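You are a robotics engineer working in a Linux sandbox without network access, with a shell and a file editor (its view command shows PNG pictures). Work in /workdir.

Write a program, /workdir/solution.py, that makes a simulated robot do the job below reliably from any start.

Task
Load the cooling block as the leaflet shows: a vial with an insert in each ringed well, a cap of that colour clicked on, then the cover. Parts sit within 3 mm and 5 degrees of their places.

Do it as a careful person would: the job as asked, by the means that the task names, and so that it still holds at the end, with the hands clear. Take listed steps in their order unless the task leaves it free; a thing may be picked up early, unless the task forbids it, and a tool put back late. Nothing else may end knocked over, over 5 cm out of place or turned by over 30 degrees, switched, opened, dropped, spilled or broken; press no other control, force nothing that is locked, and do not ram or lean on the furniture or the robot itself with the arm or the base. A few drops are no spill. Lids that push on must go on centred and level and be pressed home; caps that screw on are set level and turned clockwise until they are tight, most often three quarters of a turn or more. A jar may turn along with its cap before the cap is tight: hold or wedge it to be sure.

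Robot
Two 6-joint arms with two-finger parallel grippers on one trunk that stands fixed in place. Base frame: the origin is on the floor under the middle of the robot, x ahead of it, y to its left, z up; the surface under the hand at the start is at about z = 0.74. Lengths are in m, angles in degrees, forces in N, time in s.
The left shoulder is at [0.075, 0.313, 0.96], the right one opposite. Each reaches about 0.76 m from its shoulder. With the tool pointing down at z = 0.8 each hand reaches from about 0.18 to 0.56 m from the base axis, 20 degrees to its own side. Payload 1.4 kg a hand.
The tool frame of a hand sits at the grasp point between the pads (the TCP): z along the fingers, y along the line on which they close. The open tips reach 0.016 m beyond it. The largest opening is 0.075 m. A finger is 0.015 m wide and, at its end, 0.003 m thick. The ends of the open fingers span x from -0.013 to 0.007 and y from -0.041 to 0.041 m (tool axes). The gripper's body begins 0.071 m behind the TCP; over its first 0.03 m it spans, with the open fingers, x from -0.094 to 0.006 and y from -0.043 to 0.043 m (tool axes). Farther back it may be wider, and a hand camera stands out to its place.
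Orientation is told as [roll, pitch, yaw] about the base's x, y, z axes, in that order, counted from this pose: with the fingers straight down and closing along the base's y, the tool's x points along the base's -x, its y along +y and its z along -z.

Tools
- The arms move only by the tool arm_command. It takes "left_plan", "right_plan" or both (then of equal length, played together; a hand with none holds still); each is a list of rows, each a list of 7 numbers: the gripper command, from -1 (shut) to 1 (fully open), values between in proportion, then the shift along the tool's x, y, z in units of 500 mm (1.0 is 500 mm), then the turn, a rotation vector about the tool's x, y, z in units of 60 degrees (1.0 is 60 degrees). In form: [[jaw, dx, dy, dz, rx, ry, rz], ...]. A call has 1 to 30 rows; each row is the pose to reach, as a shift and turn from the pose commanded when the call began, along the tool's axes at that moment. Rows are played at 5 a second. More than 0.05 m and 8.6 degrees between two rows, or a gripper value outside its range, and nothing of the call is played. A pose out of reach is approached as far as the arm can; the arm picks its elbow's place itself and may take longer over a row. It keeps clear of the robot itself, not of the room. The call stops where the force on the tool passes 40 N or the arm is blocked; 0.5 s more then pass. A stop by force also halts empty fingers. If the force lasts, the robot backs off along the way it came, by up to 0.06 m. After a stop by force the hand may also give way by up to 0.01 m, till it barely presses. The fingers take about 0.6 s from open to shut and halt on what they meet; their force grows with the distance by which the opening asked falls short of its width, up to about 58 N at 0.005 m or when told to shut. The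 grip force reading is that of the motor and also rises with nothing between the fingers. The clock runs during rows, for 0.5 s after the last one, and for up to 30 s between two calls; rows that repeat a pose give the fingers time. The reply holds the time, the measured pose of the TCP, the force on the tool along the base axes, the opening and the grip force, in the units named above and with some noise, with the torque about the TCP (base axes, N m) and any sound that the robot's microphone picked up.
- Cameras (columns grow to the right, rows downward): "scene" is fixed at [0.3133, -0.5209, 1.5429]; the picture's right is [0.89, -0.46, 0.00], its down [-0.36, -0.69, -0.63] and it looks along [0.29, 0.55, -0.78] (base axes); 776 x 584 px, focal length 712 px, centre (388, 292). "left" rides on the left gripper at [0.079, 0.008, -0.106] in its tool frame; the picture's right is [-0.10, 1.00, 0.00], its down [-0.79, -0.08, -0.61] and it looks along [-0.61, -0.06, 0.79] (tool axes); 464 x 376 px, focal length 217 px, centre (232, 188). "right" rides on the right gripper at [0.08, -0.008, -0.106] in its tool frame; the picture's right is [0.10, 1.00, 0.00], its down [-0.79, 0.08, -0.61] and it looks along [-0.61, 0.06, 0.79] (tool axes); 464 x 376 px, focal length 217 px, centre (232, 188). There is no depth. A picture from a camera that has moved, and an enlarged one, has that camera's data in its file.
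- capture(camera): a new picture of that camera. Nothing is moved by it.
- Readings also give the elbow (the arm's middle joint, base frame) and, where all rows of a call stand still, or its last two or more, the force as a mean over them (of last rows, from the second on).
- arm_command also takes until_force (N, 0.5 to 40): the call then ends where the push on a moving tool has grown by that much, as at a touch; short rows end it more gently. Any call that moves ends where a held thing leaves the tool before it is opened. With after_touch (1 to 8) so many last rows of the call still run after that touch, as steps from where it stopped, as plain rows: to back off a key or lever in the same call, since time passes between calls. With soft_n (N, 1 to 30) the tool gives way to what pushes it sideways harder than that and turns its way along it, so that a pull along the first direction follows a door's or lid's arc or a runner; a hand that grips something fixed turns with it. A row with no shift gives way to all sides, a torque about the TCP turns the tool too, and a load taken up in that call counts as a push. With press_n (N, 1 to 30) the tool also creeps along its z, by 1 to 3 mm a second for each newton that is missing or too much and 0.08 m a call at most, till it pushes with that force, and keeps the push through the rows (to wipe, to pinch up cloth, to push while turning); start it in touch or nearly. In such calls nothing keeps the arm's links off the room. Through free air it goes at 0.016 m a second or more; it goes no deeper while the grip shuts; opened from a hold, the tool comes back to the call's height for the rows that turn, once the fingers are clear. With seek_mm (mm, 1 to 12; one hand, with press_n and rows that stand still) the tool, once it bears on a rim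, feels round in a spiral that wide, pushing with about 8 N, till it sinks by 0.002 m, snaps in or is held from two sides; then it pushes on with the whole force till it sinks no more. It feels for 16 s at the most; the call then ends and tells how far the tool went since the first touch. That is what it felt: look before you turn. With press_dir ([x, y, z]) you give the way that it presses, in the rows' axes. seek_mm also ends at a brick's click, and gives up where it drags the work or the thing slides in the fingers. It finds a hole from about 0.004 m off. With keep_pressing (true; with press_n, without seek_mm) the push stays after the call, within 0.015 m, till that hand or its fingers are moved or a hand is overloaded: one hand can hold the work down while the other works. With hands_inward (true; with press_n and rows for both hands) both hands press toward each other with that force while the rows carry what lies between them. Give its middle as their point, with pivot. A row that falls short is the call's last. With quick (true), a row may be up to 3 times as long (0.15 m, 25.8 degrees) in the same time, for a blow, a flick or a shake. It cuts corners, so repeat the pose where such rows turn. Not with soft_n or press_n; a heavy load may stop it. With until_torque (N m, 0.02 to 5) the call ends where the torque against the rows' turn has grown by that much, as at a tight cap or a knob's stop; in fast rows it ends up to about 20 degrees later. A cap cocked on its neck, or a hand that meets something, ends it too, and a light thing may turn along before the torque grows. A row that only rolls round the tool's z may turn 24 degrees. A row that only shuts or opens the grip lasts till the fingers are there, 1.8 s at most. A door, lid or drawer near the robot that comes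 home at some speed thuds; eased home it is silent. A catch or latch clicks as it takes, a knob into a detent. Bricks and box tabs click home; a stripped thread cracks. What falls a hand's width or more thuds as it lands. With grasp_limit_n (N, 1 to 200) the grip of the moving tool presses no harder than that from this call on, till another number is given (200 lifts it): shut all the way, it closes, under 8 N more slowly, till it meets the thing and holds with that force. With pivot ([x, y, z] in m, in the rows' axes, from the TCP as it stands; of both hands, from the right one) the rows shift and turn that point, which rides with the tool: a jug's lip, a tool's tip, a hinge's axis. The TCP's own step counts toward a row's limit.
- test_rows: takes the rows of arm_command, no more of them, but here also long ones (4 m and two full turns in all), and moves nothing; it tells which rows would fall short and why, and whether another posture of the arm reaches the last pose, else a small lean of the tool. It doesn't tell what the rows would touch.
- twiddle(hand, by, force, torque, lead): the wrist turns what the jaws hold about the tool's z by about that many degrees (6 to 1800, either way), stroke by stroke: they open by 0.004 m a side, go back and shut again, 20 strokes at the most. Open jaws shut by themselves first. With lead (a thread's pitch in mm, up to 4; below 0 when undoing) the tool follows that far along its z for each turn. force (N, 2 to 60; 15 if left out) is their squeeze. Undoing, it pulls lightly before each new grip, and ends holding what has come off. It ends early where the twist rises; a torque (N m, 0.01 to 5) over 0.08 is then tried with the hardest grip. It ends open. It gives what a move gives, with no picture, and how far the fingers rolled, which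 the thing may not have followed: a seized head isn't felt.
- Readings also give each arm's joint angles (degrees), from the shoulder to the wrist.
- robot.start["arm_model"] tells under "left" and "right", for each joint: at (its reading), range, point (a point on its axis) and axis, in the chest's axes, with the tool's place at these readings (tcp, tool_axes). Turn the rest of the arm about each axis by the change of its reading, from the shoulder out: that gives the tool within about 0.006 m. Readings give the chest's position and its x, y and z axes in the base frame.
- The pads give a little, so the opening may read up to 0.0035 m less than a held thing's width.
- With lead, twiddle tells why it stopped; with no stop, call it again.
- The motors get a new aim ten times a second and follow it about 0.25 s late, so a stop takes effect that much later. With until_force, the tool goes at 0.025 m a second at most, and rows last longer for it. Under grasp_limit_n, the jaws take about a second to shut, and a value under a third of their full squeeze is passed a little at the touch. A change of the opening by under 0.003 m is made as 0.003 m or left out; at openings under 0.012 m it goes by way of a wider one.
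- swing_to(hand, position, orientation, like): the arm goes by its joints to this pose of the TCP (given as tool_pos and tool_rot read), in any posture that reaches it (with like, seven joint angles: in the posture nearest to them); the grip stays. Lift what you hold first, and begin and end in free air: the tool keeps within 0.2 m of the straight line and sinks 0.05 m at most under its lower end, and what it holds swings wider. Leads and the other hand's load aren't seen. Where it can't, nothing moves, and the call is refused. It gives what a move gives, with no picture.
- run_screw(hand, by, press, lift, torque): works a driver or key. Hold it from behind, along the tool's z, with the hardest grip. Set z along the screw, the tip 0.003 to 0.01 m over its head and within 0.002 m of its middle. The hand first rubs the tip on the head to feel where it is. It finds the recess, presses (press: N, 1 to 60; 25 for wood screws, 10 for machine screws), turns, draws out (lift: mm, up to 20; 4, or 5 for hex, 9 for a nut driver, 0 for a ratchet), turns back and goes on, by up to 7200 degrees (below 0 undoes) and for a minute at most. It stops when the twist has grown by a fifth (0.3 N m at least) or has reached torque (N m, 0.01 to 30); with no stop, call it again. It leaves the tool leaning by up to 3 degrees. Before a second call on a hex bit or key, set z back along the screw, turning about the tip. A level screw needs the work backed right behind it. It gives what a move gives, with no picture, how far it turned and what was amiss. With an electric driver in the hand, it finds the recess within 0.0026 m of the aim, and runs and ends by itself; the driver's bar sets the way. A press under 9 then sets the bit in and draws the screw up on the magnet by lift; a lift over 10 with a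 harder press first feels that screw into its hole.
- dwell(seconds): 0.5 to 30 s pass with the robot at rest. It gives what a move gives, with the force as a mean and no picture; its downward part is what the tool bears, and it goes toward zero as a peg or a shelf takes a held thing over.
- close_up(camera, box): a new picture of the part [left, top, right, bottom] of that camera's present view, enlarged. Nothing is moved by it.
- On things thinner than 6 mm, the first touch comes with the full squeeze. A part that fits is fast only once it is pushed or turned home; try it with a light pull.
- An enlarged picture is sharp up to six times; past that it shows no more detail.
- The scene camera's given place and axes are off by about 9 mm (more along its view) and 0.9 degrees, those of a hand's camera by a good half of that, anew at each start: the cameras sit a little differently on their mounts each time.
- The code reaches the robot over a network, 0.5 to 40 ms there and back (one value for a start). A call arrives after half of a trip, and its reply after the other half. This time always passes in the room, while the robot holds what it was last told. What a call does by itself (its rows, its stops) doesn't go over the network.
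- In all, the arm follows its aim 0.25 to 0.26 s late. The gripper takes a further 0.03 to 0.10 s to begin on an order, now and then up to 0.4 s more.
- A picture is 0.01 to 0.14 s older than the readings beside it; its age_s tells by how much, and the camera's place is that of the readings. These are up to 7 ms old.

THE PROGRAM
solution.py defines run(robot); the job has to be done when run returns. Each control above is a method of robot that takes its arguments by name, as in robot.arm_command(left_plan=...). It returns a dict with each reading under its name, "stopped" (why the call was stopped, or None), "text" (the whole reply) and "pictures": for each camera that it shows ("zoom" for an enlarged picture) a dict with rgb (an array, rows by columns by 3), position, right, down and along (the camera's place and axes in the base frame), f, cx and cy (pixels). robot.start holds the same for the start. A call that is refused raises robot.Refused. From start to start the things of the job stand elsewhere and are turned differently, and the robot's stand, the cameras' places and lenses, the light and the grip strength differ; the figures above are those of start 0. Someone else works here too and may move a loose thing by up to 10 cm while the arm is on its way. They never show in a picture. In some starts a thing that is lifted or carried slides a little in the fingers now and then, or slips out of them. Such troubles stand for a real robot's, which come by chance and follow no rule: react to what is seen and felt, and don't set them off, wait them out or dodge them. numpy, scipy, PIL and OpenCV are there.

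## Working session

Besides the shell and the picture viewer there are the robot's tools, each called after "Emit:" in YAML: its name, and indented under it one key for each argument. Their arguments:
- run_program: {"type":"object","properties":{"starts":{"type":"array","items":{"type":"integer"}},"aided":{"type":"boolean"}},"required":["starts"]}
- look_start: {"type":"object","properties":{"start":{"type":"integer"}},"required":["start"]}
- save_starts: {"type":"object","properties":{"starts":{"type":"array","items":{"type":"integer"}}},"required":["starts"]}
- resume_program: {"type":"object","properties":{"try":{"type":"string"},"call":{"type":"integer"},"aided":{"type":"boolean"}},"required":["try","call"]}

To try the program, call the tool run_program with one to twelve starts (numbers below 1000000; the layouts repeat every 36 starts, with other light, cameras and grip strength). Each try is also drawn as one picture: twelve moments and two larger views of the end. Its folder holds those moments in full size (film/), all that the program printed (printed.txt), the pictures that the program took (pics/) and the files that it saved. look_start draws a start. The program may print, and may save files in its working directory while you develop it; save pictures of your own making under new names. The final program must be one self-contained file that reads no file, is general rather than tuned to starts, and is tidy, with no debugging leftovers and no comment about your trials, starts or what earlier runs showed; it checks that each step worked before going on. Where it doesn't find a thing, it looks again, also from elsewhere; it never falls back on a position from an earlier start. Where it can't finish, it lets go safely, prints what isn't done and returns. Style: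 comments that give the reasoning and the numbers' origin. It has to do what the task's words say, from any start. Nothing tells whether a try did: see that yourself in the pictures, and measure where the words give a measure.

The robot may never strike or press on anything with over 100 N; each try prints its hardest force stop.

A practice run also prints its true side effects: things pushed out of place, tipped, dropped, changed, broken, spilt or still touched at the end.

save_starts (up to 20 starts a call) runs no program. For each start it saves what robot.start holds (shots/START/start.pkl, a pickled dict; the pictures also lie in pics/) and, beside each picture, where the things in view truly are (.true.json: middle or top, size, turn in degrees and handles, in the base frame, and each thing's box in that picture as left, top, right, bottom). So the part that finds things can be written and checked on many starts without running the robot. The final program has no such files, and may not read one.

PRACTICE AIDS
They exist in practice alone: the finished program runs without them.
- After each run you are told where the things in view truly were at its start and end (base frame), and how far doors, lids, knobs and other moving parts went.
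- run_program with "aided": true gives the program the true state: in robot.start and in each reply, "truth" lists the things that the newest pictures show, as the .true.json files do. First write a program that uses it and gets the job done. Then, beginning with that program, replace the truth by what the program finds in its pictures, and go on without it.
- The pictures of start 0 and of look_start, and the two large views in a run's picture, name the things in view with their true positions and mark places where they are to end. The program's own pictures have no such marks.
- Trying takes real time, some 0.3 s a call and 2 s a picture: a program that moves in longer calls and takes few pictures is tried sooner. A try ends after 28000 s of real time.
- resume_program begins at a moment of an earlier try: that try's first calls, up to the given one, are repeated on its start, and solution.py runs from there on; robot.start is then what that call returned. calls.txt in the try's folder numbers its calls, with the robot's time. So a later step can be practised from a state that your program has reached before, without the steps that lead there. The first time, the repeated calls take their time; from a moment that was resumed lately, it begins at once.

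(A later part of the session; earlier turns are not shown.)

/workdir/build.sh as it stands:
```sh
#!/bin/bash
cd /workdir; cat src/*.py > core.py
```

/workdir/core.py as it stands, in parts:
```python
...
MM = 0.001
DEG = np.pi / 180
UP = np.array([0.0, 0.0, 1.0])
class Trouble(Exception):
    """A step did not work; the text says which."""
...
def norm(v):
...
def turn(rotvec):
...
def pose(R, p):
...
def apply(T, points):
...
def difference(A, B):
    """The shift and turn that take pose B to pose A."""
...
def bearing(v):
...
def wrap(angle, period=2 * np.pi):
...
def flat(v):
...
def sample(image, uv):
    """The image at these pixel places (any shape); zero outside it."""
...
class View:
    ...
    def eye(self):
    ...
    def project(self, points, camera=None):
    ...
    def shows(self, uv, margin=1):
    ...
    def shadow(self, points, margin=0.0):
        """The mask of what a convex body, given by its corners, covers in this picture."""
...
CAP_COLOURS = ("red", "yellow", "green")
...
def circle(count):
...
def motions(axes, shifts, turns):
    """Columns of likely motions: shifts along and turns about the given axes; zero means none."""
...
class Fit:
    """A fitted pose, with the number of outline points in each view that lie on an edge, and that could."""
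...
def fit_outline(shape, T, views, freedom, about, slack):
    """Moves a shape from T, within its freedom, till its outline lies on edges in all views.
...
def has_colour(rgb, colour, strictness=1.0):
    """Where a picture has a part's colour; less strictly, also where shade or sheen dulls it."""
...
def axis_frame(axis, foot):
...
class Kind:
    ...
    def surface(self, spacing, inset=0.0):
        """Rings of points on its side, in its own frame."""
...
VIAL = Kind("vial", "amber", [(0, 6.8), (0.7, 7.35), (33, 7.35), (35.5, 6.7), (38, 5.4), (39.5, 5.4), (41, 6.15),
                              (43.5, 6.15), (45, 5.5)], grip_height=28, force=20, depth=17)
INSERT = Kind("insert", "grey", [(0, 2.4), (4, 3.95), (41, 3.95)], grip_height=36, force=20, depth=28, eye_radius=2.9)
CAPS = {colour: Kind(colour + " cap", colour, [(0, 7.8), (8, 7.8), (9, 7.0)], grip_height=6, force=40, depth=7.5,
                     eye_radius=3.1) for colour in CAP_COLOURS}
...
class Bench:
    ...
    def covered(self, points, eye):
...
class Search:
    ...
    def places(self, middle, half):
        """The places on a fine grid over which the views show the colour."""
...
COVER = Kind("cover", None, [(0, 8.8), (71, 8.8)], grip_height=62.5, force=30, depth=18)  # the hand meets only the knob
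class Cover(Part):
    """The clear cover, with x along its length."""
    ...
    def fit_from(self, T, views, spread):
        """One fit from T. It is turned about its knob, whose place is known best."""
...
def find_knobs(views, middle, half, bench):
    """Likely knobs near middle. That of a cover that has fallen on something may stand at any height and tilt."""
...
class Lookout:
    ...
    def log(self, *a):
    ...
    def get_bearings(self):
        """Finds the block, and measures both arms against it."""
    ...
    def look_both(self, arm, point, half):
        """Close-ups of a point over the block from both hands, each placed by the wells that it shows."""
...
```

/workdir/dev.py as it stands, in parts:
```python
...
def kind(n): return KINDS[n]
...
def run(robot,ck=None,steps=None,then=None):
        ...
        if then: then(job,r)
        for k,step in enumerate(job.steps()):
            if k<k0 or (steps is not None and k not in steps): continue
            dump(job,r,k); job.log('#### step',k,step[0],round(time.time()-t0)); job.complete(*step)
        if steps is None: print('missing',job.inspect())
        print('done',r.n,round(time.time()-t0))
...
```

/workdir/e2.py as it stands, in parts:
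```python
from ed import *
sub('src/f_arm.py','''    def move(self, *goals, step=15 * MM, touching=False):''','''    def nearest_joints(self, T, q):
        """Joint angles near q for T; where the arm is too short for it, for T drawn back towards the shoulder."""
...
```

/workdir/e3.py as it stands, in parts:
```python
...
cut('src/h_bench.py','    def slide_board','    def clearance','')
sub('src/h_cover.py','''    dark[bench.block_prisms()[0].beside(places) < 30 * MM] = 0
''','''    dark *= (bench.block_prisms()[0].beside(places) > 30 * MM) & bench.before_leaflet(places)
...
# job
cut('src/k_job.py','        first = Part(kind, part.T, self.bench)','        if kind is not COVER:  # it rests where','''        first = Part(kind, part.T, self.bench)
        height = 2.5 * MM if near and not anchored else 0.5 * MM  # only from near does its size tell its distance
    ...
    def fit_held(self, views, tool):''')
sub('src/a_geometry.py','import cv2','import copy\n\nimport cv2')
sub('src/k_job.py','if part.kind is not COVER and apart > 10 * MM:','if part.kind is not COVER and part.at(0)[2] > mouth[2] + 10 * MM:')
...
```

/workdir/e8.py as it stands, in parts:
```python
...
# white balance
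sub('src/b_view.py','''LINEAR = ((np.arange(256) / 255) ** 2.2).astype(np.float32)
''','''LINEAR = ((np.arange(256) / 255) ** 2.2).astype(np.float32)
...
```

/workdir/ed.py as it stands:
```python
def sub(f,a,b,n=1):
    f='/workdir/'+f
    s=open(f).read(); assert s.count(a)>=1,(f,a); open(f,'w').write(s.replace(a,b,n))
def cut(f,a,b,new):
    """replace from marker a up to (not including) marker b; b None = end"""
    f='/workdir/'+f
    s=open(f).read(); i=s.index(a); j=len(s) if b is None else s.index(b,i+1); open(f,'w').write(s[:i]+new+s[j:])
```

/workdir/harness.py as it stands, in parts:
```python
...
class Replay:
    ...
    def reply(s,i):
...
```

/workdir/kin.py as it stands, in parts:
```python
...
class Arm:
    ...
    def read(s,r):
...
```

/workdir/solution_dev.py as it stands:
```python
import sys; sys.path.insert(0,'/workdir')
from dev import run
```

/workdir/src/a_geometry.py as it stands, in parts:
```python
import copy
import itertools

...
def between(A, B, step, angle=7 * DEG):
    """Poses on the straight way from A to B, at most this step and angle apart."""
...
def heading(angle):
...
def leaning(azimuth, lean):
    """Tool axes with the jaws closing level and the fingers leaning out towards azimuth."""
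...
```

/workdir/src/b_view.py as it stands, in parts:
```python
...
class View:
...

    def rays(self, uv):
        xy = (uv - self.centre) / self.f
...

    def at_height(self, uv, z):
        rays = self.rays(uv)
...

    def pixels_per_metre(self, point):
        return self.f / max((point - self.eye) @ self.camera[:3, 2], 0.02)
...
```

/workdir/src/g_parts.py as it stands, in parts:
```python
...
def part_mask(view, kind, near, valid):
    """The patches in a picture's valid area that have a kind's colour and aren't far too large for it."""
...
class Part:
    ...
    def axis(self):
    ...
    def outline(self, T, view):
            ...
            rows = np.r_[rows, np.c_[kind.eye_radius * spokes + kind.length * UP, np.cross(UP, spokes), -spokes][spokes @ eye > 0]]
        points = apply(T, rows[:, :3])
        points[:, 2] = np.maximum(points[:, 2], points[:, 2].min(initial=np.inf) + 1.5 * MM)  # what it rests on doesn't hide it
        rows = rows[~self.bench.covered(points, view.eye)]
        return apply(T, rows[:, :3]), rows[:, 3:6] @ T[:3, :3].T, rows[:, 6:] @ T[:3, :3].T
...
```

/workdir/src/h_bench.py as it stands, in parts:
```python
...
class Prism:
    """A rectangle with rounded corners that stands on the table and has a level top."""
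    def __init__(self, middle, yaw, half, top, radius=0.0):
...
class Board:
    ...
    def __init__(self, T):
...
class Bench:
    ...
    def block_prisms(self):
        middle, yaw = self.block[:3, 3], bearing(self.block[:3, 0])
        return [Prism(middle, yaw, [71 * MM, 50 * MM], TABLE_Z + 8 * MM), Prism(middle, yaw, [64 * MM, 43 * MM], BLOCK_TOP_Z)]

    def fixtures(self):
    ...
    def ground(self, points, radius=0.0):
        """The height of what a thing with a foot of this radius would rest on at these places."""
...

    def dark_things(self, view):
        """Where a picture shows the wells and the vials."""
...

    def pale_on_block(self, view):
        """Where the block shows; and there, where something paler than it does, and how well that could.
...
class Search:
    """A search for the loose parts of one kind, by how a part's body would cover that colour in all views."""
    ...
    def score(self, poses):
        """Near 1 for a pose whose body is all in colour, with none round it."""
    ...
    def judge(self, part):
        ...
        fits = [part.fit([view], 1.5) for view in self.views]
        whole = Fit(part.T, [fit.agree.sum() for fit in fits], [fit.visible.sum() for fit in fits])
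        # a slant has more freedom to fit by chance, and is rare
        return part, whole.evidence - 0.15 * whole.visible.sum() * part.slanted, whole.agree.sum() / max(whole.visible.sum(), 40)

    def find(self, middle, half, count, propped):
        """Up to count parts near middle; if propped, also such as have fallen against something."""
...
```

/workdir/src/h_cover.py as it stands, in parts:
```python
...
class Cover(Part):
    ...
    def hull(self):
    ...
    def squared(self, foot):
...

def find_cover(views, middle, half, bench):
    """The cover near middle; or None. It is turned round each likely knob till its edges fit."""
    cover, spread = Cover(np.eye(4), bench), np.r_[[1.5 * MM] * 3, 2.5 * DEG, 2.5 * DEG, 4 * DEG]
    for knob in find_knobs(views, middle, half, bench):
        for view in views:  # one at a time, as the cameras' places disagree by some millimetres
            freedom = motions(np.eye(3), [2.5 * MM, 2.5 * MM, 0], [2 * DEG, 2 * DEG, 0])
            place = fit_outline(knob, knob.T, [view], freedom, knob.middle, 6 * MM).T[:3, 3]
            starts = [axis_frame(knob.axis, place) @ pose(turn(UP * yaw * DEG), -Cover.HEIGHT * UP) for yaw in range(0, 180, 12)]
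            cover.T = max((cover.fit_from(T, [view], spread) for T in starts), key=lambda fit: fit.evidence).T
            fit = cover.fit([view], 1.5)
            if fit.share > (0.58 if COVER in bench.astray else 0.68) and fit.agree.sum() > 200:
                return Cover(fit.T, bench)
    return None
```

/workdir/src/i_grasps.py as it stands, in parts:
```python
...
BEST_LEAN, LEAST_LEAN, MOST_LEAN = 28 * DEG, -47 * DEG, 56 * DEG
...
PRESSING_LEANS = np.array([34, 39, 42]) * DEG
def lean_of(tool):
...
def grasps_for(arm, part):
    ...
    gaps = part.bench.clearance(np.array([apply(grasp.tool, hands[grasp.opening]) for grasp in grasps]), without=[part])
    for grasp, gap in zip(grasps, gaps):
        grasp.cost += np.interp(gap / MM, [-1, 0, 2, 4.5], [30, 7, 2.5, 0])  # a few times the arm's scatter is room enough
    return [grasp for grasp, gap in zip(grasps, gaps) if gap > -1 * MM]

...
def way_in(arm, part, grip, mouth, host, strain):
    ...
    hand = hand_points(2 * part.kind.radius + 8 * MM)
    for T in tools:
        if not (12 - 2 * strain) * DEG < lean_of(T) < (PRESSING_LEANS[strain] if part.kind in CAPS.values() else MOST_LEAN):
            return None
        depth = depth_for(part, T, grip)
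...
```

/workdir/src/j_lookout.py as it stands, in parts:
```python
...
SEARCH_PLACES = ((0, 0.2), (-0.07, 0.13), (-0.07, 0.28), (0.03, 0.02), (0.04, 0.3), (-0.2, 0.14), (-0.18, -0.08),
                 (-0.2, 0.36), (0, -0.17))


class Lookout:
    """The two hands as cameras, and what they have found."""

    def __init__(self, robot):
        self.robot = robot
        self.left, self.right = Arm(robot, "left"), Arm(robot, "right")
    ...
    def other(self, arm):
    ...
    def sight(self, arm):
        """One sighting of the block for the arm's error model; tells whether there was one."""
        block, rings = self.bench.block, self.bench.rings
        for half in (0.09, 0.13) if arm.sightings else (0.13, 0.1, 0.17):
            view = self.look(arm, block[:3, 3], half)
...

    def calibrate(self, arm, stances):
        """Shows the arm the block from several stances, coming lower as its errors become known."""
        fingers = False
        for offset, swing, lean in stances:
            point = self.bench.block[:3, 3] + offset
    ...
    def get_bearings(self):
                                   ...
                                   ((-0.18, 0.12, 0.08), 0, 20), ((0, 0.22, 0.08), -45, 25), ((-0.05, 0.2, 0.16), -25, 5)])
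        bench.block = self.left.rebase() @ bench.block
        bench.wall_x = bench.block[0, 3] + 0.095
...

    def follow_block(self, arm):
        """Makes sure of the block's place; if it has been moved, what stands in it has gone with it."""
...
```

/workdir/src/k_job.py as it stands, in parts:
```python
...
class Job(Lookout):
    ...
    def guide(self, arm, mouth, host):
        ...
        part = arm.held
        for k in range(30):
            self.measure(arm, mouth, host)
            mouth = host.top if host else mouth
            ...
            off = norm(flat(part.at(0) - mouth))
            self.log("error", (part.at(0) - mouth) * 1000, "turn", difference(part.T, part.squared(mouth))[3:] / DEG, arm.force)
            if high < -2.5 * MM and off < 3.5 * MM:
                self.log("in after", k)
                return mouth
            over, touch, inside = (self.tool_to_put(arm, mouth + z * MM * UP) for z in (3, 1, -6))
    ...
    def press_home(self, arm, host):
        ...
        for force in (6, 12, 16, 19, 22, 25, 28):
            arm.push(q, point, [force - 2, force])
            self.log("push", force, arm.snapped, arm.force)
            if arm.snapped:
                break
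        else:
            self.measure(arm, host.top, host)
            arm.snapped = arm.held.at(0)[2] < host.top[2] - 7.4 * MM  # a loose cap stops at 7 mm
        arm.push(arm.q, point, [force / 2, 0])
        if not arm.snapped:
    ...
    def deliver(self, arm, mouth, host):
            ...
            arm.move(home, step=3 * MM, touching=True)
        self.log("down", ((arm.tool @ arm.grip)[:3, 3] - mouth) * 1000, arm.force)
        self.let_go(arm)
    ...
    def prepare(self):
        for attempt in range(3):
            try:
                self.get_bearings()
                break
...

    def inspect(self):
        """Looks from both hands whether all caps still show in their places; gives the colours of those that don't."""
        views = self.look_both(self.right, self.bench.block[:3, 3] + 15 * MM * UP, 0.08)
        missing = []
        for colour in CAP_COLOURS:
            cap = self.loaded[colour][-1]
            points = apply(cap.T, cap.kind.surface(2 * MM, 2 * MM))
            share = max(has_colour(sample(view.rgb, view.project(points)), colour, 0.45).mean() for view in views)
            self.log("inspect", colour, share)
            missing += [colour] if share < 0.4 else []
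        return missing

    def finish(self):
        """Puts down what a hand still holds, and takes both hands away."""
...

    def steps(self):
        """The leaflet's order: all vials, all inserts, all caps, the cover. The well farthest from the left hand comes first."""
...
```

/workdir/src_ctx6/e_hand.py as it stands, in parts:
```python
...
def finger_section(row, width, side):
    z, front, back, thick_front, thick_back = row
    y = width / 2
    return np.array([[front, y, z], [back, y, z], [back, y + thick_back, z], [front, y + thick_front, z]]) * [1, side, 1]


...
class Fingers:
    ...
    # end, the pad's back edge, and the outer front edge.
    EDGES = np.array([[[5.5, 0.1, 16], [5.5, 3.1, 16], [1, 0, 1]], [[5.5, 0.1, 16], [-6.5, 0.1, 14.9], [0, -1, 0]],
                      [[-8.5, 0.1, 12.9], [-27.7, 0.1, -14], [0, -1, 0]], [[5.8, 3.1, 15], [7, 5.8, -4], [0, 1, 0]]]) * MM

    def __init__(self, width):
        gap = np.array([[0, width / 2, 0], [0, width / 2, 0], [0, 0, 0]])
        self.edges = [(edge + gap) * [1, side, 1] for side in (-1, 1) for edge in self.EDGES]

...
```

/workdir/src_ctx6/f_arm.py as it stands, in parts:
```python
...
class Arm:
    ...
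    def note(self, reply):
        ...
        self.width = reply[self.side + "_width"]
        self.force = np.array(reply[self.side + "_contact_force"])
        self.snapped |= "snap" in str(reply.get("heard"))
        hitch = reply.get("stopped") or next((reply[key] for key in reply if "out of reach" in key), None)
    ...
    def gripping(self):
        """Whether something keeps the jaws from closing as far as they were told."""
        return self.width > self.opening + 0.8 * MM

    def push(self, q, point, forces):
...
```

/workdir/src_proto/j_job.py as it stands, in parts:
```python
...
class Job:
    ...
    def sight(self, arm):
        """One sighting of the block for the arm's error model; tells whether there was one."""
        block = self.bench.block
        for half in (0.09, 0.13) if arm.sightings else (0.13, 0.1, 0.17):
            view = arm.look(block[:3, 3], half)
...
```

```bash
cd /workdir && cat > t51.py <<'E'
from t49 import *
import sys
for i,(d,n,middle,vs,bench,res) in list(enumerate(D))[int(sys.argv[1])::2]:
    if n<100 and i not in (0,2,4,22,24): continue
    t=truth(i); knob0=t[:3]*MM+62*MM*UP; r=np.tan(t[4]*DEG)*62*MM+8*MM; t0=time.time()
    cover, spread = Cover(np.eye(4), bench), np.r_[[1.5 * MM] * 3, 2.5 * DEG, 2.5 * DEG, 4 * DEG]
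    seen=False
    for knob in find_knobs(vs,middle,.17,bench):
        true=norm(flat(knob.middle-knob0))<r
        if true and seen: continue
        seen|=true; o=[]
        for view in vs:
            freedom = motions(np.eye(3), [2.5 * MM, 2.5 * MM, 0], [2 * DEG, 2 * DEG, 0])
            kf = fit_outline(knob, knob.T, [view], freedom, knob.middle, 6 * MM); place=kf.T[:3, 3]
            starts = [axis_frame(knob.axis, place) @ pose(turn(UP * yaw * DEG), -Cover.HEIGHT * UP) for yaw in range(0, 180, 12)]
            cover.T = max((cover.fit_from(T, [view], spread) for T in starts), key=lambda fit: fit.evidence).T
            fit = cover.fit([view], 1.5)
            o.append(f'k{kf.share:.2f} c{fit.share:.2f}/{fit.agree.sum()} y{bearing(fit.T[:3,0])/DEG%180:.0f}')
        print(d[9:],n,'TRUE' if true else 'no  ',' | '.join(o),flush=True)
E
(python t51.py 0 > v/o0.txt & python t51.py 1 > v/o1.txt; wait); sort -k3,3 -k1,2 v/o0.txt v/o1.txt
```

```text
start223 60 TRUE k0.55 c0.89/277 y173 | k0.63 c0.84/352 y173 | k1.00 c0.87/281 y173
start231 52 TRUE k1.00 c0.90/524 y98 | k1.00 c0.89/512 y98 | k1.00 c0.88/540 y98
start242 506 TRUE k0.90 c0.70/324 y84 | k0.75 c0.73/340 y84 | k1.00 c0.69/365 y84
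start242 53 TRUE k1.00 c0.88/413 y49 | k0.75 c0.80/383 y49 | k1.00 c0.77/435 y49
start243 496 TRUE k0.87 c0.75/315 y77 | k0.61 c0.77/439 y77 | k1.00 c0.77/379 y77
start243 53 TRUE k1.00 c0.86/511 y161 | k1.00 c0.88/531 y161 | k1.00 c0.86/502 y161
start244 52 TRUE k1.00 c0.88/559 y133 | k1.00 c0.82/496 y132 | k1.00 c0.84/533 y132
start244 611 TRUE k1.00 c0.86/296 y31 | k0.95 c0.77/340 y31 | k0.99 c0.91/356 y31
start244 620 TRUE k0.91 c0.86/317 y31 | k0.90 c0.76/341 y31 | k0.94 c0.93/311 y31
start244 692 TRUE k1.00 c0.84/312 y31 | k0.87 c0.76/340 y31 | k0.98 c0.92/313 y31
start244 701 TRUE k0.94 c0.87/489 y31 | k0.99 c0.87/509 y31 | k1.00 c0.85/515 y31
start244 736 TRUE k1.00 c0.86/314 y31 | k0.88 c0.78/348 y31 | k0.97 c0.93/315 y31
start244 745 TRUE k0.94 c0.88/491 y31 | k1.00 c0.85/493 y31 | k1.00 c0.83/505 y31
start244 754 TRUE k0.92 c0.79/506 y31 | k1.00 c0.78/496 y31 | k0.98 c0.86/504 y31
start247 583 TRUE k1.00 c0.78/443 y39 | k1.00 c0.74/440 y39 | k1.00 c0.80/482 y39
start247 592 TRUE k1.00 c0.83/493 y39 | k0.72 c0.70/448 y40 | k1.00 c0.83/484 y39
start250 590 TRUE k1.00 c0.83/506 y99 | k1.00 c0.82/524 y99 | k1.00 c0.88/558 y99
start250 599 TRUE k0.98 c0.82/499 y99 | k0.96 c0.83/531 y99 | k1.00 c0.90/548 y99
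start223 60 no   k0.18 c0.50/298 y174 | k0.05 c0.43/271 y74 | k0.25 c0.46/273 y176
start223 60 no   k0.39 c0.48/252 y174 | k0.25 c0.44/279 y71 | k0.00 c0.45/270 y86
start231 52 no   k0.22 c0.39/229 y26 | k0.14 c0.50/286 y10 | k0.12 c0.45/254 y158
start231 52 no   k0.27 c0.46/277 y2 | k0.32 c0.46/268 y91 | k0.09 c0.44/254 y179
start242 53 no   k0.10 c0.43/277 y175 | k0.24 c0.43/264 y89 | k0.03 c0.43/253 y170
start242 53 no   k0.23 c0.43/273 y48 | k0.19 c0.37/230 y86 | k0.25 c0.42/256 y50
start243 496 no   k0.00 c0.50/187 y46 | k0.40 c0.49/309 y86 | k0.26 c0.43/265 y100
start243 496 no   k0.00 c0.55/131 y7 | k0.52 c0.50/227 y152 | k0.67 c0.51/270 y160
start243 53 no   k0.17 c0.37/225 y161 | k0.29 c0.39/214 y1 | k0.04 c0.42/246 y71
start243 53 no   k0.46 c0.40/238 y178 | k0.28 c0.45/251 y1 | k0.60 c0.41/248 y92
start244 52 no   k0.23 c0.44/231 y69 | k0.35 c0.50/306 y175 | k0.31 c0.45/215 y38
start244 52 no   k0.27 c0.44/278 y173 | k0.23 c0.49/287 y3 | k0.06 c0.45/284 y1
start244 648 no   k0.00 c0.53/232 y3 | k0.40 c0.49/312 y88 | k0.53 c0.51/328 y92
start244 648 no   k0.22 c0.47/229 y33 | k0.58 c0.55/336 y19 | k0.30 c0.49/311 y64
start244 648 no   k0.69 c0.59/188 y177 | k0.62 c0.52/241 y97 | k0.00 c0.48/275 y11
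start244 683 no   k0.00 c0.49/195 y172 | k0.55 c0.52/251 y18 | k0.46 c0.50/207 y171
start244 683 no   k0.11 c0.50/208 y175 | k0.36 c0.49/199 y30 | k0.74 c0.48/231 y26
start244 683 no   k0.71 c0.65/199 y116 | k0.00 c0.59/165 y18 | k0.00 c0.63/247 y96
start244 701 no   k0.36 c0.49/237 y3 | k0.00 c0.54/257 y172 | k0.49 c0.59/259 y15
start244 727 no   k0.29 c0.48/288 y16 | k0.42 c0.53/257 y159 | k0.00 c0.49/219 y147
start244 727 no   k0.31 c0.49/293 y6 | k0.41 c0.53/258 y47 | k0.00 c0.52/240 y69
start244 727 no   k0.67 c0.63/401 y106 | k0.51 c0.64/272 y80 | k0.32 c0.53/285 y89
start244 745 no   k0.28 c0.48/209 y1 | k0.00 c0.60/246 y89 | k0.24 c0.51/189 y40
start250 590 no   k0.44 c0.58/237 y178 | k0.52 c0.56/265 y170 | k0.29 c0.58/210 y87
start250 590 no   k0.53 c0.57/338 y68 | k0.36 c0.55/312 y102 | k0.36 c0.51/261 y45
```

```bash
cd /workdir && python - <<'E'
from ed import *
f='src/h_cover.py'
cut(f,'def find_cover(',None,'''def find_cover(views, middle, half, bench):
    """The cover near middle; or None. It is turned round each likely knob till its edges fit."""
    cover, spread = Cover(np.eye(4), bench), np.r_[[1.5 * MM] * 3, 2.5 * DEG, 2.5 * DEG, 4 * DEG]
    freedom = motions(np.eye(3), [2.5 * MM, 2.5 * MM, 0], [2 * DEG, 2 * DEG, 0])
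    for knob in find_knobs(views, middle, half, bench):
        for view in views:  # one at a time, as the cameras' places disagree by some millimetres
            knob_fit = fit_outline(knob, knob.T, [view], freedom, knob.middle, 6 * MM)
            frame = axis_frame(knob.axis, knob_fit.T[:3, 3])
            starts = [frame @ pose(turn(UP * yaw * DEG), -Cover.HEIGHT * UP) for yaw in range(0, 180, 12)]
            cover.T = max((cover.fit_from(T, [view], spread) for T in starts), key=lambda fit: fit.evidence).T
            fit = cover.fit([view], 1.5)
            # Among the block's many edges, up to two thirds of either outline find one by chance.
            if fit.share + 0.4 * knob_fit.share > 0.97 and fit.agree.sum() > 200:
                return Cover(fit.T, bench)
    return None
''')
f='src/f_arm.py'
sub(f,'''        self.force = np.array(reply[self.side + "_contact_force"])
''','''        self.squeeze = reply[self.side + "_finger_force"]
''')
sub(f,'''        """Whether something keeps the jaws from closing as far as they were told."""
        return self.width > self.opening + 0.8 * MM
''','''        """Whether something keeps the jaws from closing as far as they were told; empty, they read under 1 N."""
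        return self.width > self.opening + 0.8 * MM and self.squeeze > 3
''')
f='src/k_job.py'
sub(f,', difference(part.T, part.squared(mouth))[3:] / DEG, arm.force)',', difference(part.T, part.squared(mouth))[3:] / DEG)')
sub(f,'''        for k in range(30):
            self.measure(arm, mouth, host)''','''        for _ in range(30):
            self.measure(arm, mouth, host)''')
sub(f,'''                self.log("in after", k)
''','''                self.log("in")
''')
sub(f,'''            arm.push(q, point, [force - 2, force])
            self.log("push", force, arm.snapped, arm.force)
''','''            try:
                arm.push(q, point, [force - 2, force])
            except Trouble:  # the robot may take the pressing arm for blocked, and then ends the push itself
                if arm.snapped:
                    return
                raise
            self.log("push", force, arm.snapped)
''')
sub(f,''' - mouth) * 1000, arm.force)''',''' - mouth) * 1000)''')
E
grep -n "\.force" src/*.py | grep -v "kind.force"; ./build.sh; cat > t52.py <<'E'
from t49 import *
import sys
for i,(d,n,middle,vs,bench,res) in list(enumerate(D))[int(sys.argv[1])::2]:
    t=truth(i); c=find_cover(vs,middle,.17,bench)
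    print(d[9:],n,c and ((c.T[:3,3]*1000-t[:3]).round().tolist(),round(wrap(bearing(c.T[:3,0])-t[3]*DEG,np.pi)/DEG)),flush=True)
E
(python t52.py 0 > v/o0.txt & python t52.py 1 > v/o1.txt; wait); sort v/o0.txt v/o1.txt | paste - - -
```

```text
src/g_parts.py:43:        self.name, self.colour, self.force = name, colour, force
start223 60 ([0.0, -0.0, -0.0], 0)	start230 52 ([-1.0, -0.0, -0.0], 0)	start231 52 ([-1.0, -1.0, -1.0], 0)
start232 59 ([-0.0, -0.0, -0.0], 0)	start233 52 ([-0.0, -0.0, -1.0], 0)	start234 59 ([-0.0, -0.0, -1.0], 0)
start236 60 ([-0.0, -0.0, -0.0], 0)	start237 53 ([-0.0, -0.0, -0.0], 0)	start238 53 ([-0.0, -0.0, -0.0], 0)
start239 59 ([-0.0, -0.0, -0.0], 0)	start240 53 ([0.0, -0.0, -0.0], 0)	start241 52 ([-1.0, -0.0, -0.0], 0)
start242 506 ([0.0, -0.0, -0.0], 0)	start242 53 ([-0.0, -0.0, -0.0], 0)	start243 496 ([-0.0, -0.0, -0.0], 0)
start243 53 ([-0.0, -0.0, -0.0], 0)	start244 52 ([0.0, -0.0, -0.0], 0)	start244 611 ([-0.0, -0.0, 0.0], 0)
start244 620 ([-0.0, 0.0, -0.0], 0)	start244 648 None	start244 683 None
start244 692 ([-0.0, 0.0, -0.0], 0)	start244 701 ([-0.0, -0.0, 0.0], 0)	start244 727 None
start244 736 ([0.0, 0.0, -0.0], 0)	start244 745 ([-0.0, -0.0, -0.0], 0)	start244 754 ([0.0, 0.0, -0.0], 0)
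start247 56 ([-1.0, -1.0, -1.0], 0)	start247 583 ([0.0, 0.0, -0.0], 0)	start247 592 ([0.0, -0.0, -0.0], 0)
start249 52 ([-0.0, -0.0, -0.0], 0)	start250 53 ([-1.0, -0.0, -0.0], 0)	start250 590 ([-0.0, -0.0, 0.0], 0)
start250 599 ([0.0, 0.0, -0.0], 0)		
```

```bash
cd /workdir && python - <<'E'
from ed import *
f='src/k_job.py'
cut(f,'    def steps(self):',None,'''
def steps():
    """The leaflet's order: all vials, all inserts, all caps, the cover.

    The red well is the nearest to the left hand, so it comes last: the hand needn't reach over its vial.
    """
    colours = ("yellow", "green", "red")
    return ([(f"the vial in the {colour} well", VIAL, colour) for colour in colours] +
            [(f"the insert in the {colour} well", INSERT, colour) for colour in colours] +
            [(f"the {colour} cap", CAPS[colour], colour) for colour in colours] + [("the cover", COVER, None)])


def run(robot):
    job, to_do = Job(robot), steps()
    try:
        job.prepare()
        while to_do:
            job.complete(*to_do[0])
            to_do.pop(0)
        job.inspect()
        print("The block is loaded and covered.")
    except (Trouble, robot.Refused) as trouble:
        print(f"Stopped: {trouble}. Not done: {'; '.join(step[0] for step in to_do) or 'the final check'}.")
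    finally:
        job.finish()
''')
cut(f,'    def inspect(self):','    def finish(self):','''    def inspect(self):
        """Looks through the cover, from both hands, whether all caps still show in their places."""
        views = self.look_both(self.right, self.bench.block[:3, 3] + 15 * MM * UP, 0.08)
        for colour in CAP_COLOURS:
            cap = self.loaded[colour][-1]
            points = apply(cap.T, cap.kind.surface(2 * MM, 2 * MM))
            share = max(has_colour(sample(view.rgb, view.project(points)), colour, 0.45).mean() for view in views)
            self.log("inspect", colour, share)
            if share < 0.4:
                raise Trouble(f"the {colour} cap doesn't show in its place under the cover")

''')
sub('dev.py','enumerate(job.steps())','enumerate(core.steps())')
sub('dev.py',"print('missing',job.inspect())","job.inspect()")
E
./build.sh; python final.py v/final.py; awk 'length>120{print FILENAME": "FNR": "length}' v/final.py | wc -l; python -m pyflakes v/final.py 2>&1 | head; grep -h "inspect" runs/033*/log.txt | tr '\n' ' '; for f in src/*.py; do awk -v f=$f 'length>120 && !/self\.log/{print f":"FNR": "$0}' $f; done
```

```text
2331 lines; longest 135 ; log left: 0
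34
python3.13: No module named pyflakes
[538] inspect red 0.938 [538] inspect yellow 1.0 [538] inspect green 0.854 [540] inspect red 0.958 [540] inspect yellow 1.0 [540] inspect green 0.958 [790] inspect red 0.938 [790] inspect yellow 1.0 [790] inspect green 0.917 [620] inspect red 0.938 [620] inspect yellow 1.0 [620] inspect green 0.917 [628] inspect red 0.958 [628] inspect yellow 1.0 [628] inspect green 0.667 src/c_block.py:97:     """Points round wells at these centres; for each, its normal and the nearest edge in the picture, and whether that is a rim."""
src/e_hand.py:13:     return np.array([[front, y, z], [back, y, z], [back, y + thick_back, z], [front, y + thick_front, z]]) * [1, side, 1]
src/e_hand.py:50:                       [[-8.5, 0.1, 12.9], [-27.7, 0.1, -14], [0, -1, 0]], [[5.8, 3.1, 15], [7, 5.8, -4], [0, 1, 0]]]) * MM
src/f_arm.py:146:         """Joint angles that truly put the tool at T; or None. The margins to all limits grow with the elbow's least bend."""
src/f_arm.py:151:         seed = np.array([bearing(away) * self.chain.axes[0][2], 0.7, 1.4, 0.7, np.pi / 2, roll * np.sign(self.chain.axes[5][2])])
src/f_arm.py:232:         """What lies between the joints and their aim beyond the lag, such as a load's sag, is thus kept in later moves."""
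src/f_arm.py:294:         self.move(*[self.above(way) for a, b in zip(stops, stops[1:]) for way in between(a, b, 0.1, 21 * DEG)], step=35 * MM)
src/g_parts.py:23:         paler, greyer = (cv2.morphologyEx(v, cv2.MORPH_TOPHAT, brush) for v in (rgb.min(2), rgb.min(2) / (rgb.max(2) + 1)))
src/g_parts.py:144:             rows = np.r_[rows, np.c_[kind.eye_radius * spokes + kind.length * UP, np.cross(UP, spokes), -spokes][spokes @ eye > 0]]
src/g_parts.py:146:         points[:, 2] = np.maximum(points[:, 2], points[:, 2].min(initial=np.inf) + 1.5 * MM)  # what it rests on doesn't hide it
src/h_bench.py:112:         return [Prism(middle, yaw, [71 * MM, 50 * MM], TABLE_Z + 8 * MM), Prism(middle, yaw, [64 * MM, 43 * MM], BLOCK_TOP_Z)]
src/h_bench.py:170:         wells, rims = (sum(view.shadow(well + (WELL_RADIUS + more) * circle(16)) for well in apply(self.block, WELLS)) > 0
src/h_bench.py:191:             colour, valid = part_mask(view, kind, middle, 1 - (view.hidden | block)) | paler, (1 - block + telling) * (1 - view.hidden)
src/h_bench.py:242:                     yield axis, np.r_[feet + (bench.ground(feet)[:, None] + kind.radius * np.cos(rise)) * UP, holes - 5 * MM * level]
src/h_bench.py:257:                 seen, hits = self.cover(feet[:, None] + self.body[::3] @ R.T, self.bench.fixtures()[1:] if axis[2] else [])
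src/h_bench.py:281:         return part, whole.evidence - 0.15 * whole.visible.sum() * part.slanted, whole.agree.sum() / max(whole.visible.sum(), 40)
src/h_bench.py:295:             rivals = (np.linalg.norm(middles - middles[score.argmax()], axis=1) < 12 * MM) & (score > score.max() - 0.35)
src/h_cover.py:76:         spot, weight = (cv2.GaussianBlur(v, (0, 0), 3.5) for v in (telling * (1 - (grey + 10.0) / (around + 10.0)), telling))
src/i_grasps.py:33:     """A way to take a part: the hand's azimuth and lean, the jaws' spare opening, the spot on the pads, the height on the part.
src/i_grasps.py:69:     """The grasps on a part that keep clear of everything else, each with a cost for how far it is from the usual one."""
src/i_grasps.py:92:         grasp.cost += np.interp(gap / MM, [-1, 0, 2, 4.5], [30, 7, 2.5, 0])  # a few times the arm's scatter is room enough
src/i_grasps.py:120:         if not (12 - 2 * strain) * DEG < lean_of(T) < (PRESSING_LEANS[strain] if part.kind in CAPS.values() else MOST_LEAN):
src/i_grasps.py:124:         if depth > 0.4 * part.kind.depth and gap > 2 * MM and arm.reaches(T, (36, 25, 14)[strain] * DEG, CLEAR_Z - mouth[2]):
src/i_grasps.py:143:         goals += [(1, azimuth, end + slant * DEG) for slant in (0, 10, -10) for azimuth in swings[-2:] for end in (0, np.pi)]
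src/i_grasps.py:157:     for rank, T in sorted(ways, key=lambda way: (way[0], (wrist_of(way[1]) - way[1][:3, 3])[1] / arm.shoulder[1] < -0.2)):
src/j_lookout.py:67:                 T = pose(leaning(azimuth, 33 * DEG), self.beside_block(0, 0) - 0.192 * heading(azimuth - side * 2 * DEG) + 0.106 * UP)
src/j_lookout.py:126:                 view.camera = camera_from_spots(view, found[1], found[2] * np.sign(found[0][:3, 0] @ block[:3, 0]), block)
src/j_lookout.py:178:         self.calibrate(self.left, [((-0.05, 0.06, 0.12), 0, 20), ((-0.03, 0, 0.08), -15, 32), ((-0.03, 0.03, 0.08), 25, 28),
src/j_lookout.py:179:                                    ((-0.18, 0.12, 0.08), 0, 20), ((0, 0.22, 0.08), -45, 25), ((-0.05, 0.2, 0.16), -25, 5)])
src/j_lookout.py:183:         self.calibrate(self.right, [((-0.1, -0.1, 0.18), 0, 10), ((-0.08, -0.07, 0.13), 0, 25), ((-0.05, -0.17, 0.14), 25, 10),
src/j_lookout.py:274:                 bench.parts += Search(bench, kind, views, middle).find(middle, half, missing, propped=kind in bench.astray)
src/j_lookout.py:292:         aside = 0.03 * heading(2.4 * self.vain_searches) * (self.vain_searches > 0)  # a repeated search looks from elsewhere
src/k_job.py:303:             bench.parts = [other for other in bench.parts if other.kind is not kind or norm(other.middle - part.middle) > 10 * MM]
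src/k_job.py:323:         arm.travel(pose(leaning(bearing(mouth - arm.shoulder), 35 * DEG), mouth + 1.7 * kind.length * UP))  # it may lie askew there
```

```bash
cd /workdir && cp -r src src_ctx7 && python - <<'E'
from ed import *
sub('src/a_geometry.py','import copy\n','''"""Loads the cooling block: a vial with an insert in each ringed well, the caps clicked on, then the cover.

The parts have well under a millimetre of play, while the arms' readings miss the truth by up to two
centimetres. So everything is measured in the hands' pictures, against things of known shape:

1. The block's grid of wells tells where a camera truly is. Each arm looks at it from several stances,
   and a model of its errors is fitted to these sightings.
2. The loose parts are found by colour and outline, and are found again from close by before each grasp.
   A part that lies badly for its place is first stood up, or turned, on the free mat.
3. While one hand puts a part in, the other watches from the side. The part and its place are fitted in
   both pictures, and the hand is corrected till the part shows inside the rim.
4. Each step ends with a look at the result. After a mishap the part is searched for and taken again.

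Lengths are in metres and angles in radians; poses are 4 x 4 matrices in the base frame. A fit's share is
the part of a shape's visible outline that lies on edges in the picture: about 0.9 for the thing itself,
and up to about 0.5 by chance.
"""
import copy
''')
sub('src/c_block.py','''    """Points round wells at these centres; for each, its normal and the nearest edge in the picture, and whether that is a rim."""''',
'''    """Points round wells at these centres, their normals, the picture's nearest edges, and which are rims."""''')
sub('src/e_hand.py','''    y = width / 2
    return np.array([[front, y, z], [back, y, z], [back, y + thick_back, z], [front, y + thick_front, z]]) * [1, side, 1]
''','''    corners = np.array([[front, 0, z], [back, 0, z], [back, thick_back, z], [front, thick_front, z]])
    return (corners + [0, width / 2, 0]) * [1, side, 1]
''')
cut('src/e_hand.py','    EDGES = np.array(','    def __init__(self, width):','''    EDGES = np.array([[[5.5, 0.1, 16], [5.5, 3.1, 16], [1, 0, 1]],
                      [[5.5, 0.1, 16], [-6.5, 0.1, 14.9], [0, -1, 0]],
                      [[-8.5, 0.1, 12.9], [-27.7, 0.1, -14], [0, -1, 0]],
                      [[5.8, 3.1, 15], [7, 5.8, -4], [0, 1, 0]]]) * MM

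''')
f='src/f_arm.py'
sub(f,'''        """Joint angles that truly put the tool at T; or None. The margins to all limits grow with the elbow's least bend."""''',
'''        """Joint angles that truly put the tool at T; or None. All margins grow with the elbow's least bend."""''')
sub(f,'''        seed = np.array([bearing(away) * self.chain.axes[0][2], 0.7, 1.4, 0.7, np.pi / 2, roll * np.sign(self.chain.axes[5][2])])
''','''        sense = self.chain.axes[:, 2]
        seed = np.array([bearing(away) * sense[0], 0.7, 1.4, 0.7, np.pi / 2, roll * np.sign(sense[5])])  # elbow up
''')
sub(f,'''        """What lies between the joints and their aim beyond the lag, such as a load's sag, is thus kept in later moves."""''',
'''        """What lies between the joints and their aim beyond the lag, such as a load's sag, is kept for later moves."""''')
sub(f,'''        self.move(*[self.above(way) for a, b in zip(stops, stops[1:]) for way in between(a, b, 0.1, 21 * DEG)], step=35 * MM)
''','''        way = [self.above(stop) for a, b in zip(stops, stops[1:]) for stop in between(a, b, 0.1, 21 * DEG)]
        self.move(*way, step=35 * MM)
''')
f='src/g_parts.py'
sub(f,'''        paler, greyer = (cv2.morphologyEx(v, cv2.MORPH_TOPHAT, brush) for v in (rgb.min(2), rgb.min(2) / (rgb.max(2) + 1)))
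''','''        paler = cv2.morphologyEx(rgb.min(2), cv2.MORPH_TOPHAT, brush)
        greyer = cv2.morphologyEx(rgb.min(2) / (rgb.max(2) + 1), cv2.MORPH_TOPHAT, brush)
''')
sub(f,'''            rows = np.r_[rows, np.c_[kind.eye_radius * spokes + kind.length * UP, np.cross(UP, spokes), -spokes][spokes @ eye > 0]]
''','''            near = spokes[spokes @ eye > 0]
            rows = np.r_[rows, np.c_[kind.eye_radius * near + kind.length * UP, np.cross(UP, near), -near]]
''')
sub(f,'''        points = apply(T, rows[:, :3])
        points[:, 2] = np.maximum(points[:, 2], points[:, 2].min(initial=np.inf) + 1.5 * MM)  # what it rests on doesn't hide it
''','''        # and only what isn't behind the block or a rail; what it rests on doesn't hide it
        points = apply(T, rows[:, :3])
        points[:, 2] = np.maximum(points[:, 2], points[:, 2].min(initial=np.inf) + 1.5 * MM)
''')
f='src/h_bench.py'
sub(f,'''        middle, yaw = self.block[:3, 3], bearing(self.block[:3, 0])
        return [Prism(middle, yaw, [71 * MM, 50 * MM], TABLE_Z + 8 * MM), Prism(middle, yaw, [64 * MM, 43 * MM], BLOCK_TOP_Z)]
''','''        """The block's foot, on which the cover stands, and its body."""
        middle, yaw = self.block[:3, 3], bearing(self.block[:3, 0])
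        return [Prism(middle, yaw, [71 * MM, 50 * MM], TABLE_Z + 8 * MM),
                Prism(middle, yaw, [64 * MM, 43 * MM], BLOCK_TOP_Z)]
''')
sub(f,'''        wells, rims = (sum(view.shadow(well + (WELL_RADIUS + more) * circle(16)) for well in apply(self.block, WELLS)) > 0
                       for more in (-margin, margin / 2))
''','''        wells, rims = (self.wells_in(view, more) for more in (-margin, margin / 2))
''')
cut(f,'    def dark_things(self, view):','    def pale_on_block(','''    def wells_in(self, view, margin):
        """Where a picture shows the wells, widened by this margin."""
        return sum(view.shadow(well + (WELL_RADIUS + margin) * circle(16)) for well in apply(self.block, WELLS)) > 0

    def dark_things(self, view):
        """Where a picture shows the wells and the vials."""
        vials = sum(view.shadow(apply(part.T, part.hull()), 2 * MM) for part in self.parts if part.kind is VIAL)
        return (self.wells_in(view, 2 * MM) | (vials > 0)).astype(np.float32)

''')
sub(f,'''            colour, valid = part_mask(view, kind, middle, 1 - (view.hidden | block)) | paler, (1 - block + telling) * (1 - view.hidden)
''','''            colour = part_mask(view, kind, middle, 1 - (view.hidden | block)) | paler
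            valid = (1 - block + telling) * (1 - view.hidden)
''')
sub(f,'''                    yield axis, np.r_[feet + (bench.ground(feet)[:, None] + kind.radius * np.cos(rise)) * UP, holes - 5 * MM * level]
''','''                    feet[:, 2] = bench.ground(feet) + kind.radius * np.cos(rise)
                    yield axis, np.r_[feet, holes - 5 * MM * level]
''')
sub(f,'''                seen, hits = self.cover(feet[:, None] + self.body[::3] @ R.T, self.bench.fixtures()[1:] if axis[2] else [])
''','''                blinds = self.bench.fixtures()[1:] if axis[2] else []
                seen, hits = self.cover(feet[:, None] + self.body[::3] @ R.T, blinds)
''')
sub(f,'''        whole = Fit(part.T, [fit.agree.sum() for fit in fits], [fit.visible.sum() for fit in fits])
        # a slant has more freedom to fit by chance, and is rare
        return part, whole.evidence - 0.15 * whole.visible.sum() * part.slanted, whole.agree.sum() / max(whole.visible.sum(), 40)
''','''        agree, visible = sum(fit.agree.sum() for fit in fits), sum(fit.visible.sum() for fit in fits)
        doubt = 0.15 * visible * part.slanted  # a slant has more freedom to fit by chance, and is rare
        return part, sum(fit.evidence for fit in fits) - doubt, agree / max(visible, 40)
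''')
sub(f,'''            rivals = (np.linalg.norm(middles - middles[score.argmax()], axis=1) < 12 * MM) & (score > score.max() - 0.35)
''','''            near = np.linalg.norm(middles - middles[score.argmax()], axis=1) < 12 * MM
            rivals = near & (score > score.max() - 0.35)
''')
sub('src/h_cover.py','''        spot, weight = (cv2.GaussianBlur(v, (0, 0), 3.5) for v in (telling * (1 - (grey + 10.0) / (around + 10.0)), telling))
        dark.append(np.where(view.shows(uv), spot / (weight + 0.05), np.nan))
''','''        spot = cv2.GaussianBlur(telling * (1 - (grey + 10.0) / (around + 10.0)), (0, 0), 3.5)
        dark.append(np.where(view.shows(uv), spot / (cv2.GaussianBlur(telling, (0, 0), 3.5) + 0.05), np.nan))
''')
f='src/i_grasps.py'
sub(f,'''    """A way to take a part: the hand's azimuth and lean, the jaws' spare opening, the spot on the pads, the height on the part.
''','''    """A way to take a part: the hand's azimuth and lean, the spare opening, the pads' spot, the height on the part.
''')
sub(f,'''    """The grasps on a part that keep clear of everything else, each with a cost for how far it is from the usual one."""''',
'''    """The grasps on a part that keep clear of all else, each with a cost for how far it is from the usual one."""''')
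sub(f,'''    for grasp, gap in zip(grasps, gaps):
        grasp.cost += np.interp(gap / MM, [-1, 0, 2, 4.5], [30, 7, 2.5, 0])  # a few times the arm's scatter is room enough
''','''    for grasp, gap in zip(grasps, gaps):  # a few times the arm's scatter is room enough
        grasp.cost += np.interp(gap / MM, [-1, 0, 2, 4.5], [30, 7, 2.5, 0])
''')
sub(f,'''    for T in tools:
        if not (12 - 2 * strain) * DEG < lean_of(T) < (PRESSING_LEANS[strain] if part.kind in CAPS.values() else MOST_LEAN):
''','''    most_lean = PRESSING_LEANS[strain] if part.kind in CAPS.values() else MOST_LEAN
    bend = (36, 25, 14)[strain] * DEG
    for T in tools:
        if not (12 - 2 * strain) * DEG < lean_of(T) < most_lean:
''')
sub(f,'arm.reaches(T, (36, 25, 14)[strain] * DEG, CLEAR_Z - mouth[2])','arm.reaches(T, bend, CLEAR_Z - mouth[2])')
sub(f,'''        goals += [(1, azimuth, end + slant * DEG) for slant in (0, 10, -10) for azimuth in swings[-2:] for end in (0, np.pi)]
''','''        goals += [(1, azimuth, end + slant * DEG) for slant in (0, 10, -10)
                  for azimuth in swings[-2:] for end in (0, np.pi)]
''')
sub(f,'''    for rank, T in sorted(ways, key=lambda way: (way[0], (wrist_of(way[1]) - way[1][:3, 3])[1] / arm.shoulder[1] < -0.2)):
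''','''    ways.sort(key=lambda way: (way[0], (wrist_of(way[1]) - way[1][:3, 3])[1] / arm.shoulder[1] < -0.2))
    for rank, T in ways:
''')
f='src/j_lookout.py'
sub(f,'''                T = pose(leaning(azimuth, 33 * DEG), self.beside_block(0, 0) - 0.192 * heading(azimuth - side * 2 * DEG) + 0.106 * UP)
''','''                point = self.beside_block(0, 0) - 0.192 * heading(azimuth - side * 2 * DEG) + 0.106 * UP
                T = pose(leaning(azimuth, 33 * DEG), point)
''')
sub(f,'''        block, rings = self.bench.block, self.bench.rings
        for half in (0.09, 0.13) if''','''        block = self.bench.block
        for half in (0.09, 0.13) if''')
sub(f,'''                view.camera = camera_from_spots(view, found[1], found[2] * np.sign(found[0][:3, 0] @ block[:3, 0]), block)
''','''                guess, spots, wells = found
                view.camera = camera_from_spots(view, spots, wells * np.sign(guess[:3, 0] @ block[:3, 0]), block)
''')
cut(f,'        self.calibrate(self.left, [','        bench.block = self.left.rebase()','        self.calibrate(self.left)\n')
cut(f,'        self.calibrate(self.right, [','    def follow_block(','        self.calibrate(self.right)\n\n')
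sub(f,'    def calibrate(self, arm, stances):','    def calibrate(self, arm):')
sub(f,'in stances:','in STANCES[arm.side]:')
sub(f,'''                 (-0.2, 0.36), (0, -0.17))
''','''                 (-0.2, 0.36), (0, -0.17))
# The stances in which each arm is measured: the TCP's place from the block's top, and the hand's swing and lean
# in degrees. They span the postures in which that arm will work.
STANCES = {"left": [((-0.05, 0.06, 0.12), 0, 20), ((-0.03, 0, 0.08), -15, 32), ((-0.03, 0.03, 0.08), 25, 28),
                    ((-0.18, 0.12, 0.08), 0, 20), ((0, 0.22, 0.08), -45, 25), ((-0.05, 0.2, 0.16), -25, 5)],
           "right": [((-0.1, -0.1, 0.18), 0, 10), ((-0.08, -0.07, 0.13), 0, 25), ((-0.05, -0.17, 0.14), 25, 10),
                     ((-0.03, 0, 0.1), -15, 34), ((-0.08, -0.05, 0.1), 20, 30)]}
''')
sub(f,'''                bench.parts += Search(bench, kind, views, middle).find(middle, half, missing, propped=kind in bench.astray)
''','''                search = Search(bench, kind, views, middle)
                bench.parts += search.find(middle, half, missing, propped=kind in bench.astray)
''')
sub(f,'''        aside = 0.03 * heading(2.4 * self.vain_searches) * (self.vain_searches > 0)  # a repeated search looks from elsewhere
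''','''        # A repeated search looks from a little elsewhere.
        aside = 0.03 * heading(2.4 * self.vain_searches) * (self.vain_searches > 0)
''')
f='src/k_job.py'
sub(f,'''            bench.parts = [other for other in bench.parts if other.kind is not kind or norm(other.middle - part.middle) > 10 * MM]
            bench.parts.append(part)
''','''            bench.parts = [other for other in bench.parts
                           if other.kind is not kind or norm(other.middle - part.middle) > 10 * MM] + [part]
''')
sub(f,'''        arm.travel(pose(leaning(bearing(mouth - arm.shoulder), 35 * DEG), mouth + 1.7 * kind.length * UP))  # it may lie askew there
''','''        above = mouth + 1.7 * kind.length * UP  # the part may have come to lie askew there
        arm.travel(pose(leaning(bearing(mouth - arm.shoulder), 35 * DEG), above))
''')
E
./build.sh; python final.py v/final.py; awk 'length>120{print FNR": "$0}' v/final.py
cat > unused.py <<'E'
import ast,sys,collections,re
src=open(sys.argv[1]).read(); tree=ast.parse(src)
loads=collections.Counter(n.id for n in ast.walk(tree) if isinstance(n,ast.Name) and isinstance(n.ctx,ast.Load))
attrs=collections.Counter(n.attr for n in ast.walk(tree) if isinstance(n,ast.Attribute) and isinstance(n.ctx,ast.Load))
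for n in ast.walk(tree):
    if isinstance(n,(ast.FunctionDef,ast.ClassDef)) and not loads[n.name] and not attrs[n.name] and not n.name.startswith('__'): print('unused def',n.name)
    if isinstance(n,ast.Attribute) and isinstance(n.ctx,ast.Store) and not attrs[n.attr]: print('unused attr',n.attr)
    if isinstance(n,ast.FunctionDef):
        l={m.id for m in ast.walk(n) if isinstance(m,ast.Name) and isinstance(m.ctx,ast.Load)}
        s={m.id for m in ast.walk(n) if isinstance(m,ast.Name) and isinstance(m.ctx,ast.Store)}|{a.arg for a in n.args.args}
        if s-l-{'_','self'}: print('unused in',n.name,s-l-{'_','self'})
for n in tree.body:
    if isinstance(n,ast.Assign):
        for m in ast.walk(n):
            if isinstance(m,ast.Name) and isinstance(m.ctx,ast.Store) and not loads[m.id]: print('unused const',m.id)
import builtins
stores={n.id for n in ast.walk(tree) if isinstance(n,ast.Name) and isinstance(n.ctx,ast.Store)}|{n.name for n in ast.walk(tree) if isinstance(n,(ast.FunctionDef,ast.ClassDef,ast.ExceptHandler))}|{n.arg for n in ast.walk(tree) if isinstance(n,ast.arg)}|{(a.asname or a.name) for n in ast.walk(tree) if isinstance(n,(ast.Import,ast.ImportFrom)) for a in n.names}
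print('undefined',set(loads)-stores-set(dir(builtins)))
E
python unused.py v/final.py
```

```text
2376 lines; longest 120 ; log left: 0
unused def run
unused def at_height
unused in outline {'view'}
unused in fit_held {'tool'}
unused in prepare {'attempt'}
undefined set()
```

```bash
cd /workdir && python - <<'E'
from ed import *
cut('src/b_view.py','    def at_height(','    def pixels_per_metre(','')
sub('src/k_job.py','        for attempt in range(3):\n            try:\n                self.get_bearings()','        for _ in range(3):\n            try:\n                self.get_bearings()')
E
./build.sh; python final.py v/final.py; python unused.py v/final.py; grep -n "\.rays(" src/*.py
```

```text
2372 lines; longest 120 ; log left: 0
unused def run
unused in outline {'view'}
unused in fit_held {'tool'}
undefined set()
```

```bash
cd /workdir && python - <<'E'
from ed import *
cut('src/b_view.py','    def rays(','    def pixels_per_metre(','')
E
./build.sh; python final.py v/final.py; python - <<'E'
import ast,collections
tree=ast.parse(open('/workdir/v/final.py').read())
attrs=collections.Counter(n.attr for n in ast.walk(tree) if isinstance(n,ast.Attribute) and isinstance(n.ctx,ast.Load))
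calls=collections.Counter(n.id for n in ast.walk(tree) if isinstance(n,ast.Name) and isinstance(n.ctx,ast.Load))
for c in tree.body:
    if isinstance(c,ast.ClassDef):
        for m in c.body:
            if isinstance(m,ast.FunctionDef) and not attrs[m.name] and m.name!='__init__': print(c.name,m.name)
    if isinstance(c,ast.FunctionDef) and not calls[c.name]: print(c.name)
E
cp solution_dev.py solution.py; python t17.py 2>&1 | tail -5
```

```text
2368 lines; longest 120 ; log left: 0
run
Traceback (most recent call last):
  File "/workdir/t17.py", line 45, in <module>
    for step in job.steps():
                ^^^^^^^^^
AttributeError: 'Job' object has no attribute 'steps'
```

```bash
cd /workdir && sed -i 's/job.steps()/core.steps()/' t17.py && head -3 t17.py && timeout 500 python t17.py 2>&1 | tail -8 | cut -c1-200
```

```text
import pickle,sys,time
from core import *
from listing import things
Traceback (most recent call last):
  File "/workdir/t17.py", line 45, in <module>
    for step in core.steps():
                ^^^^
NameError: name 'core' is not defined
```

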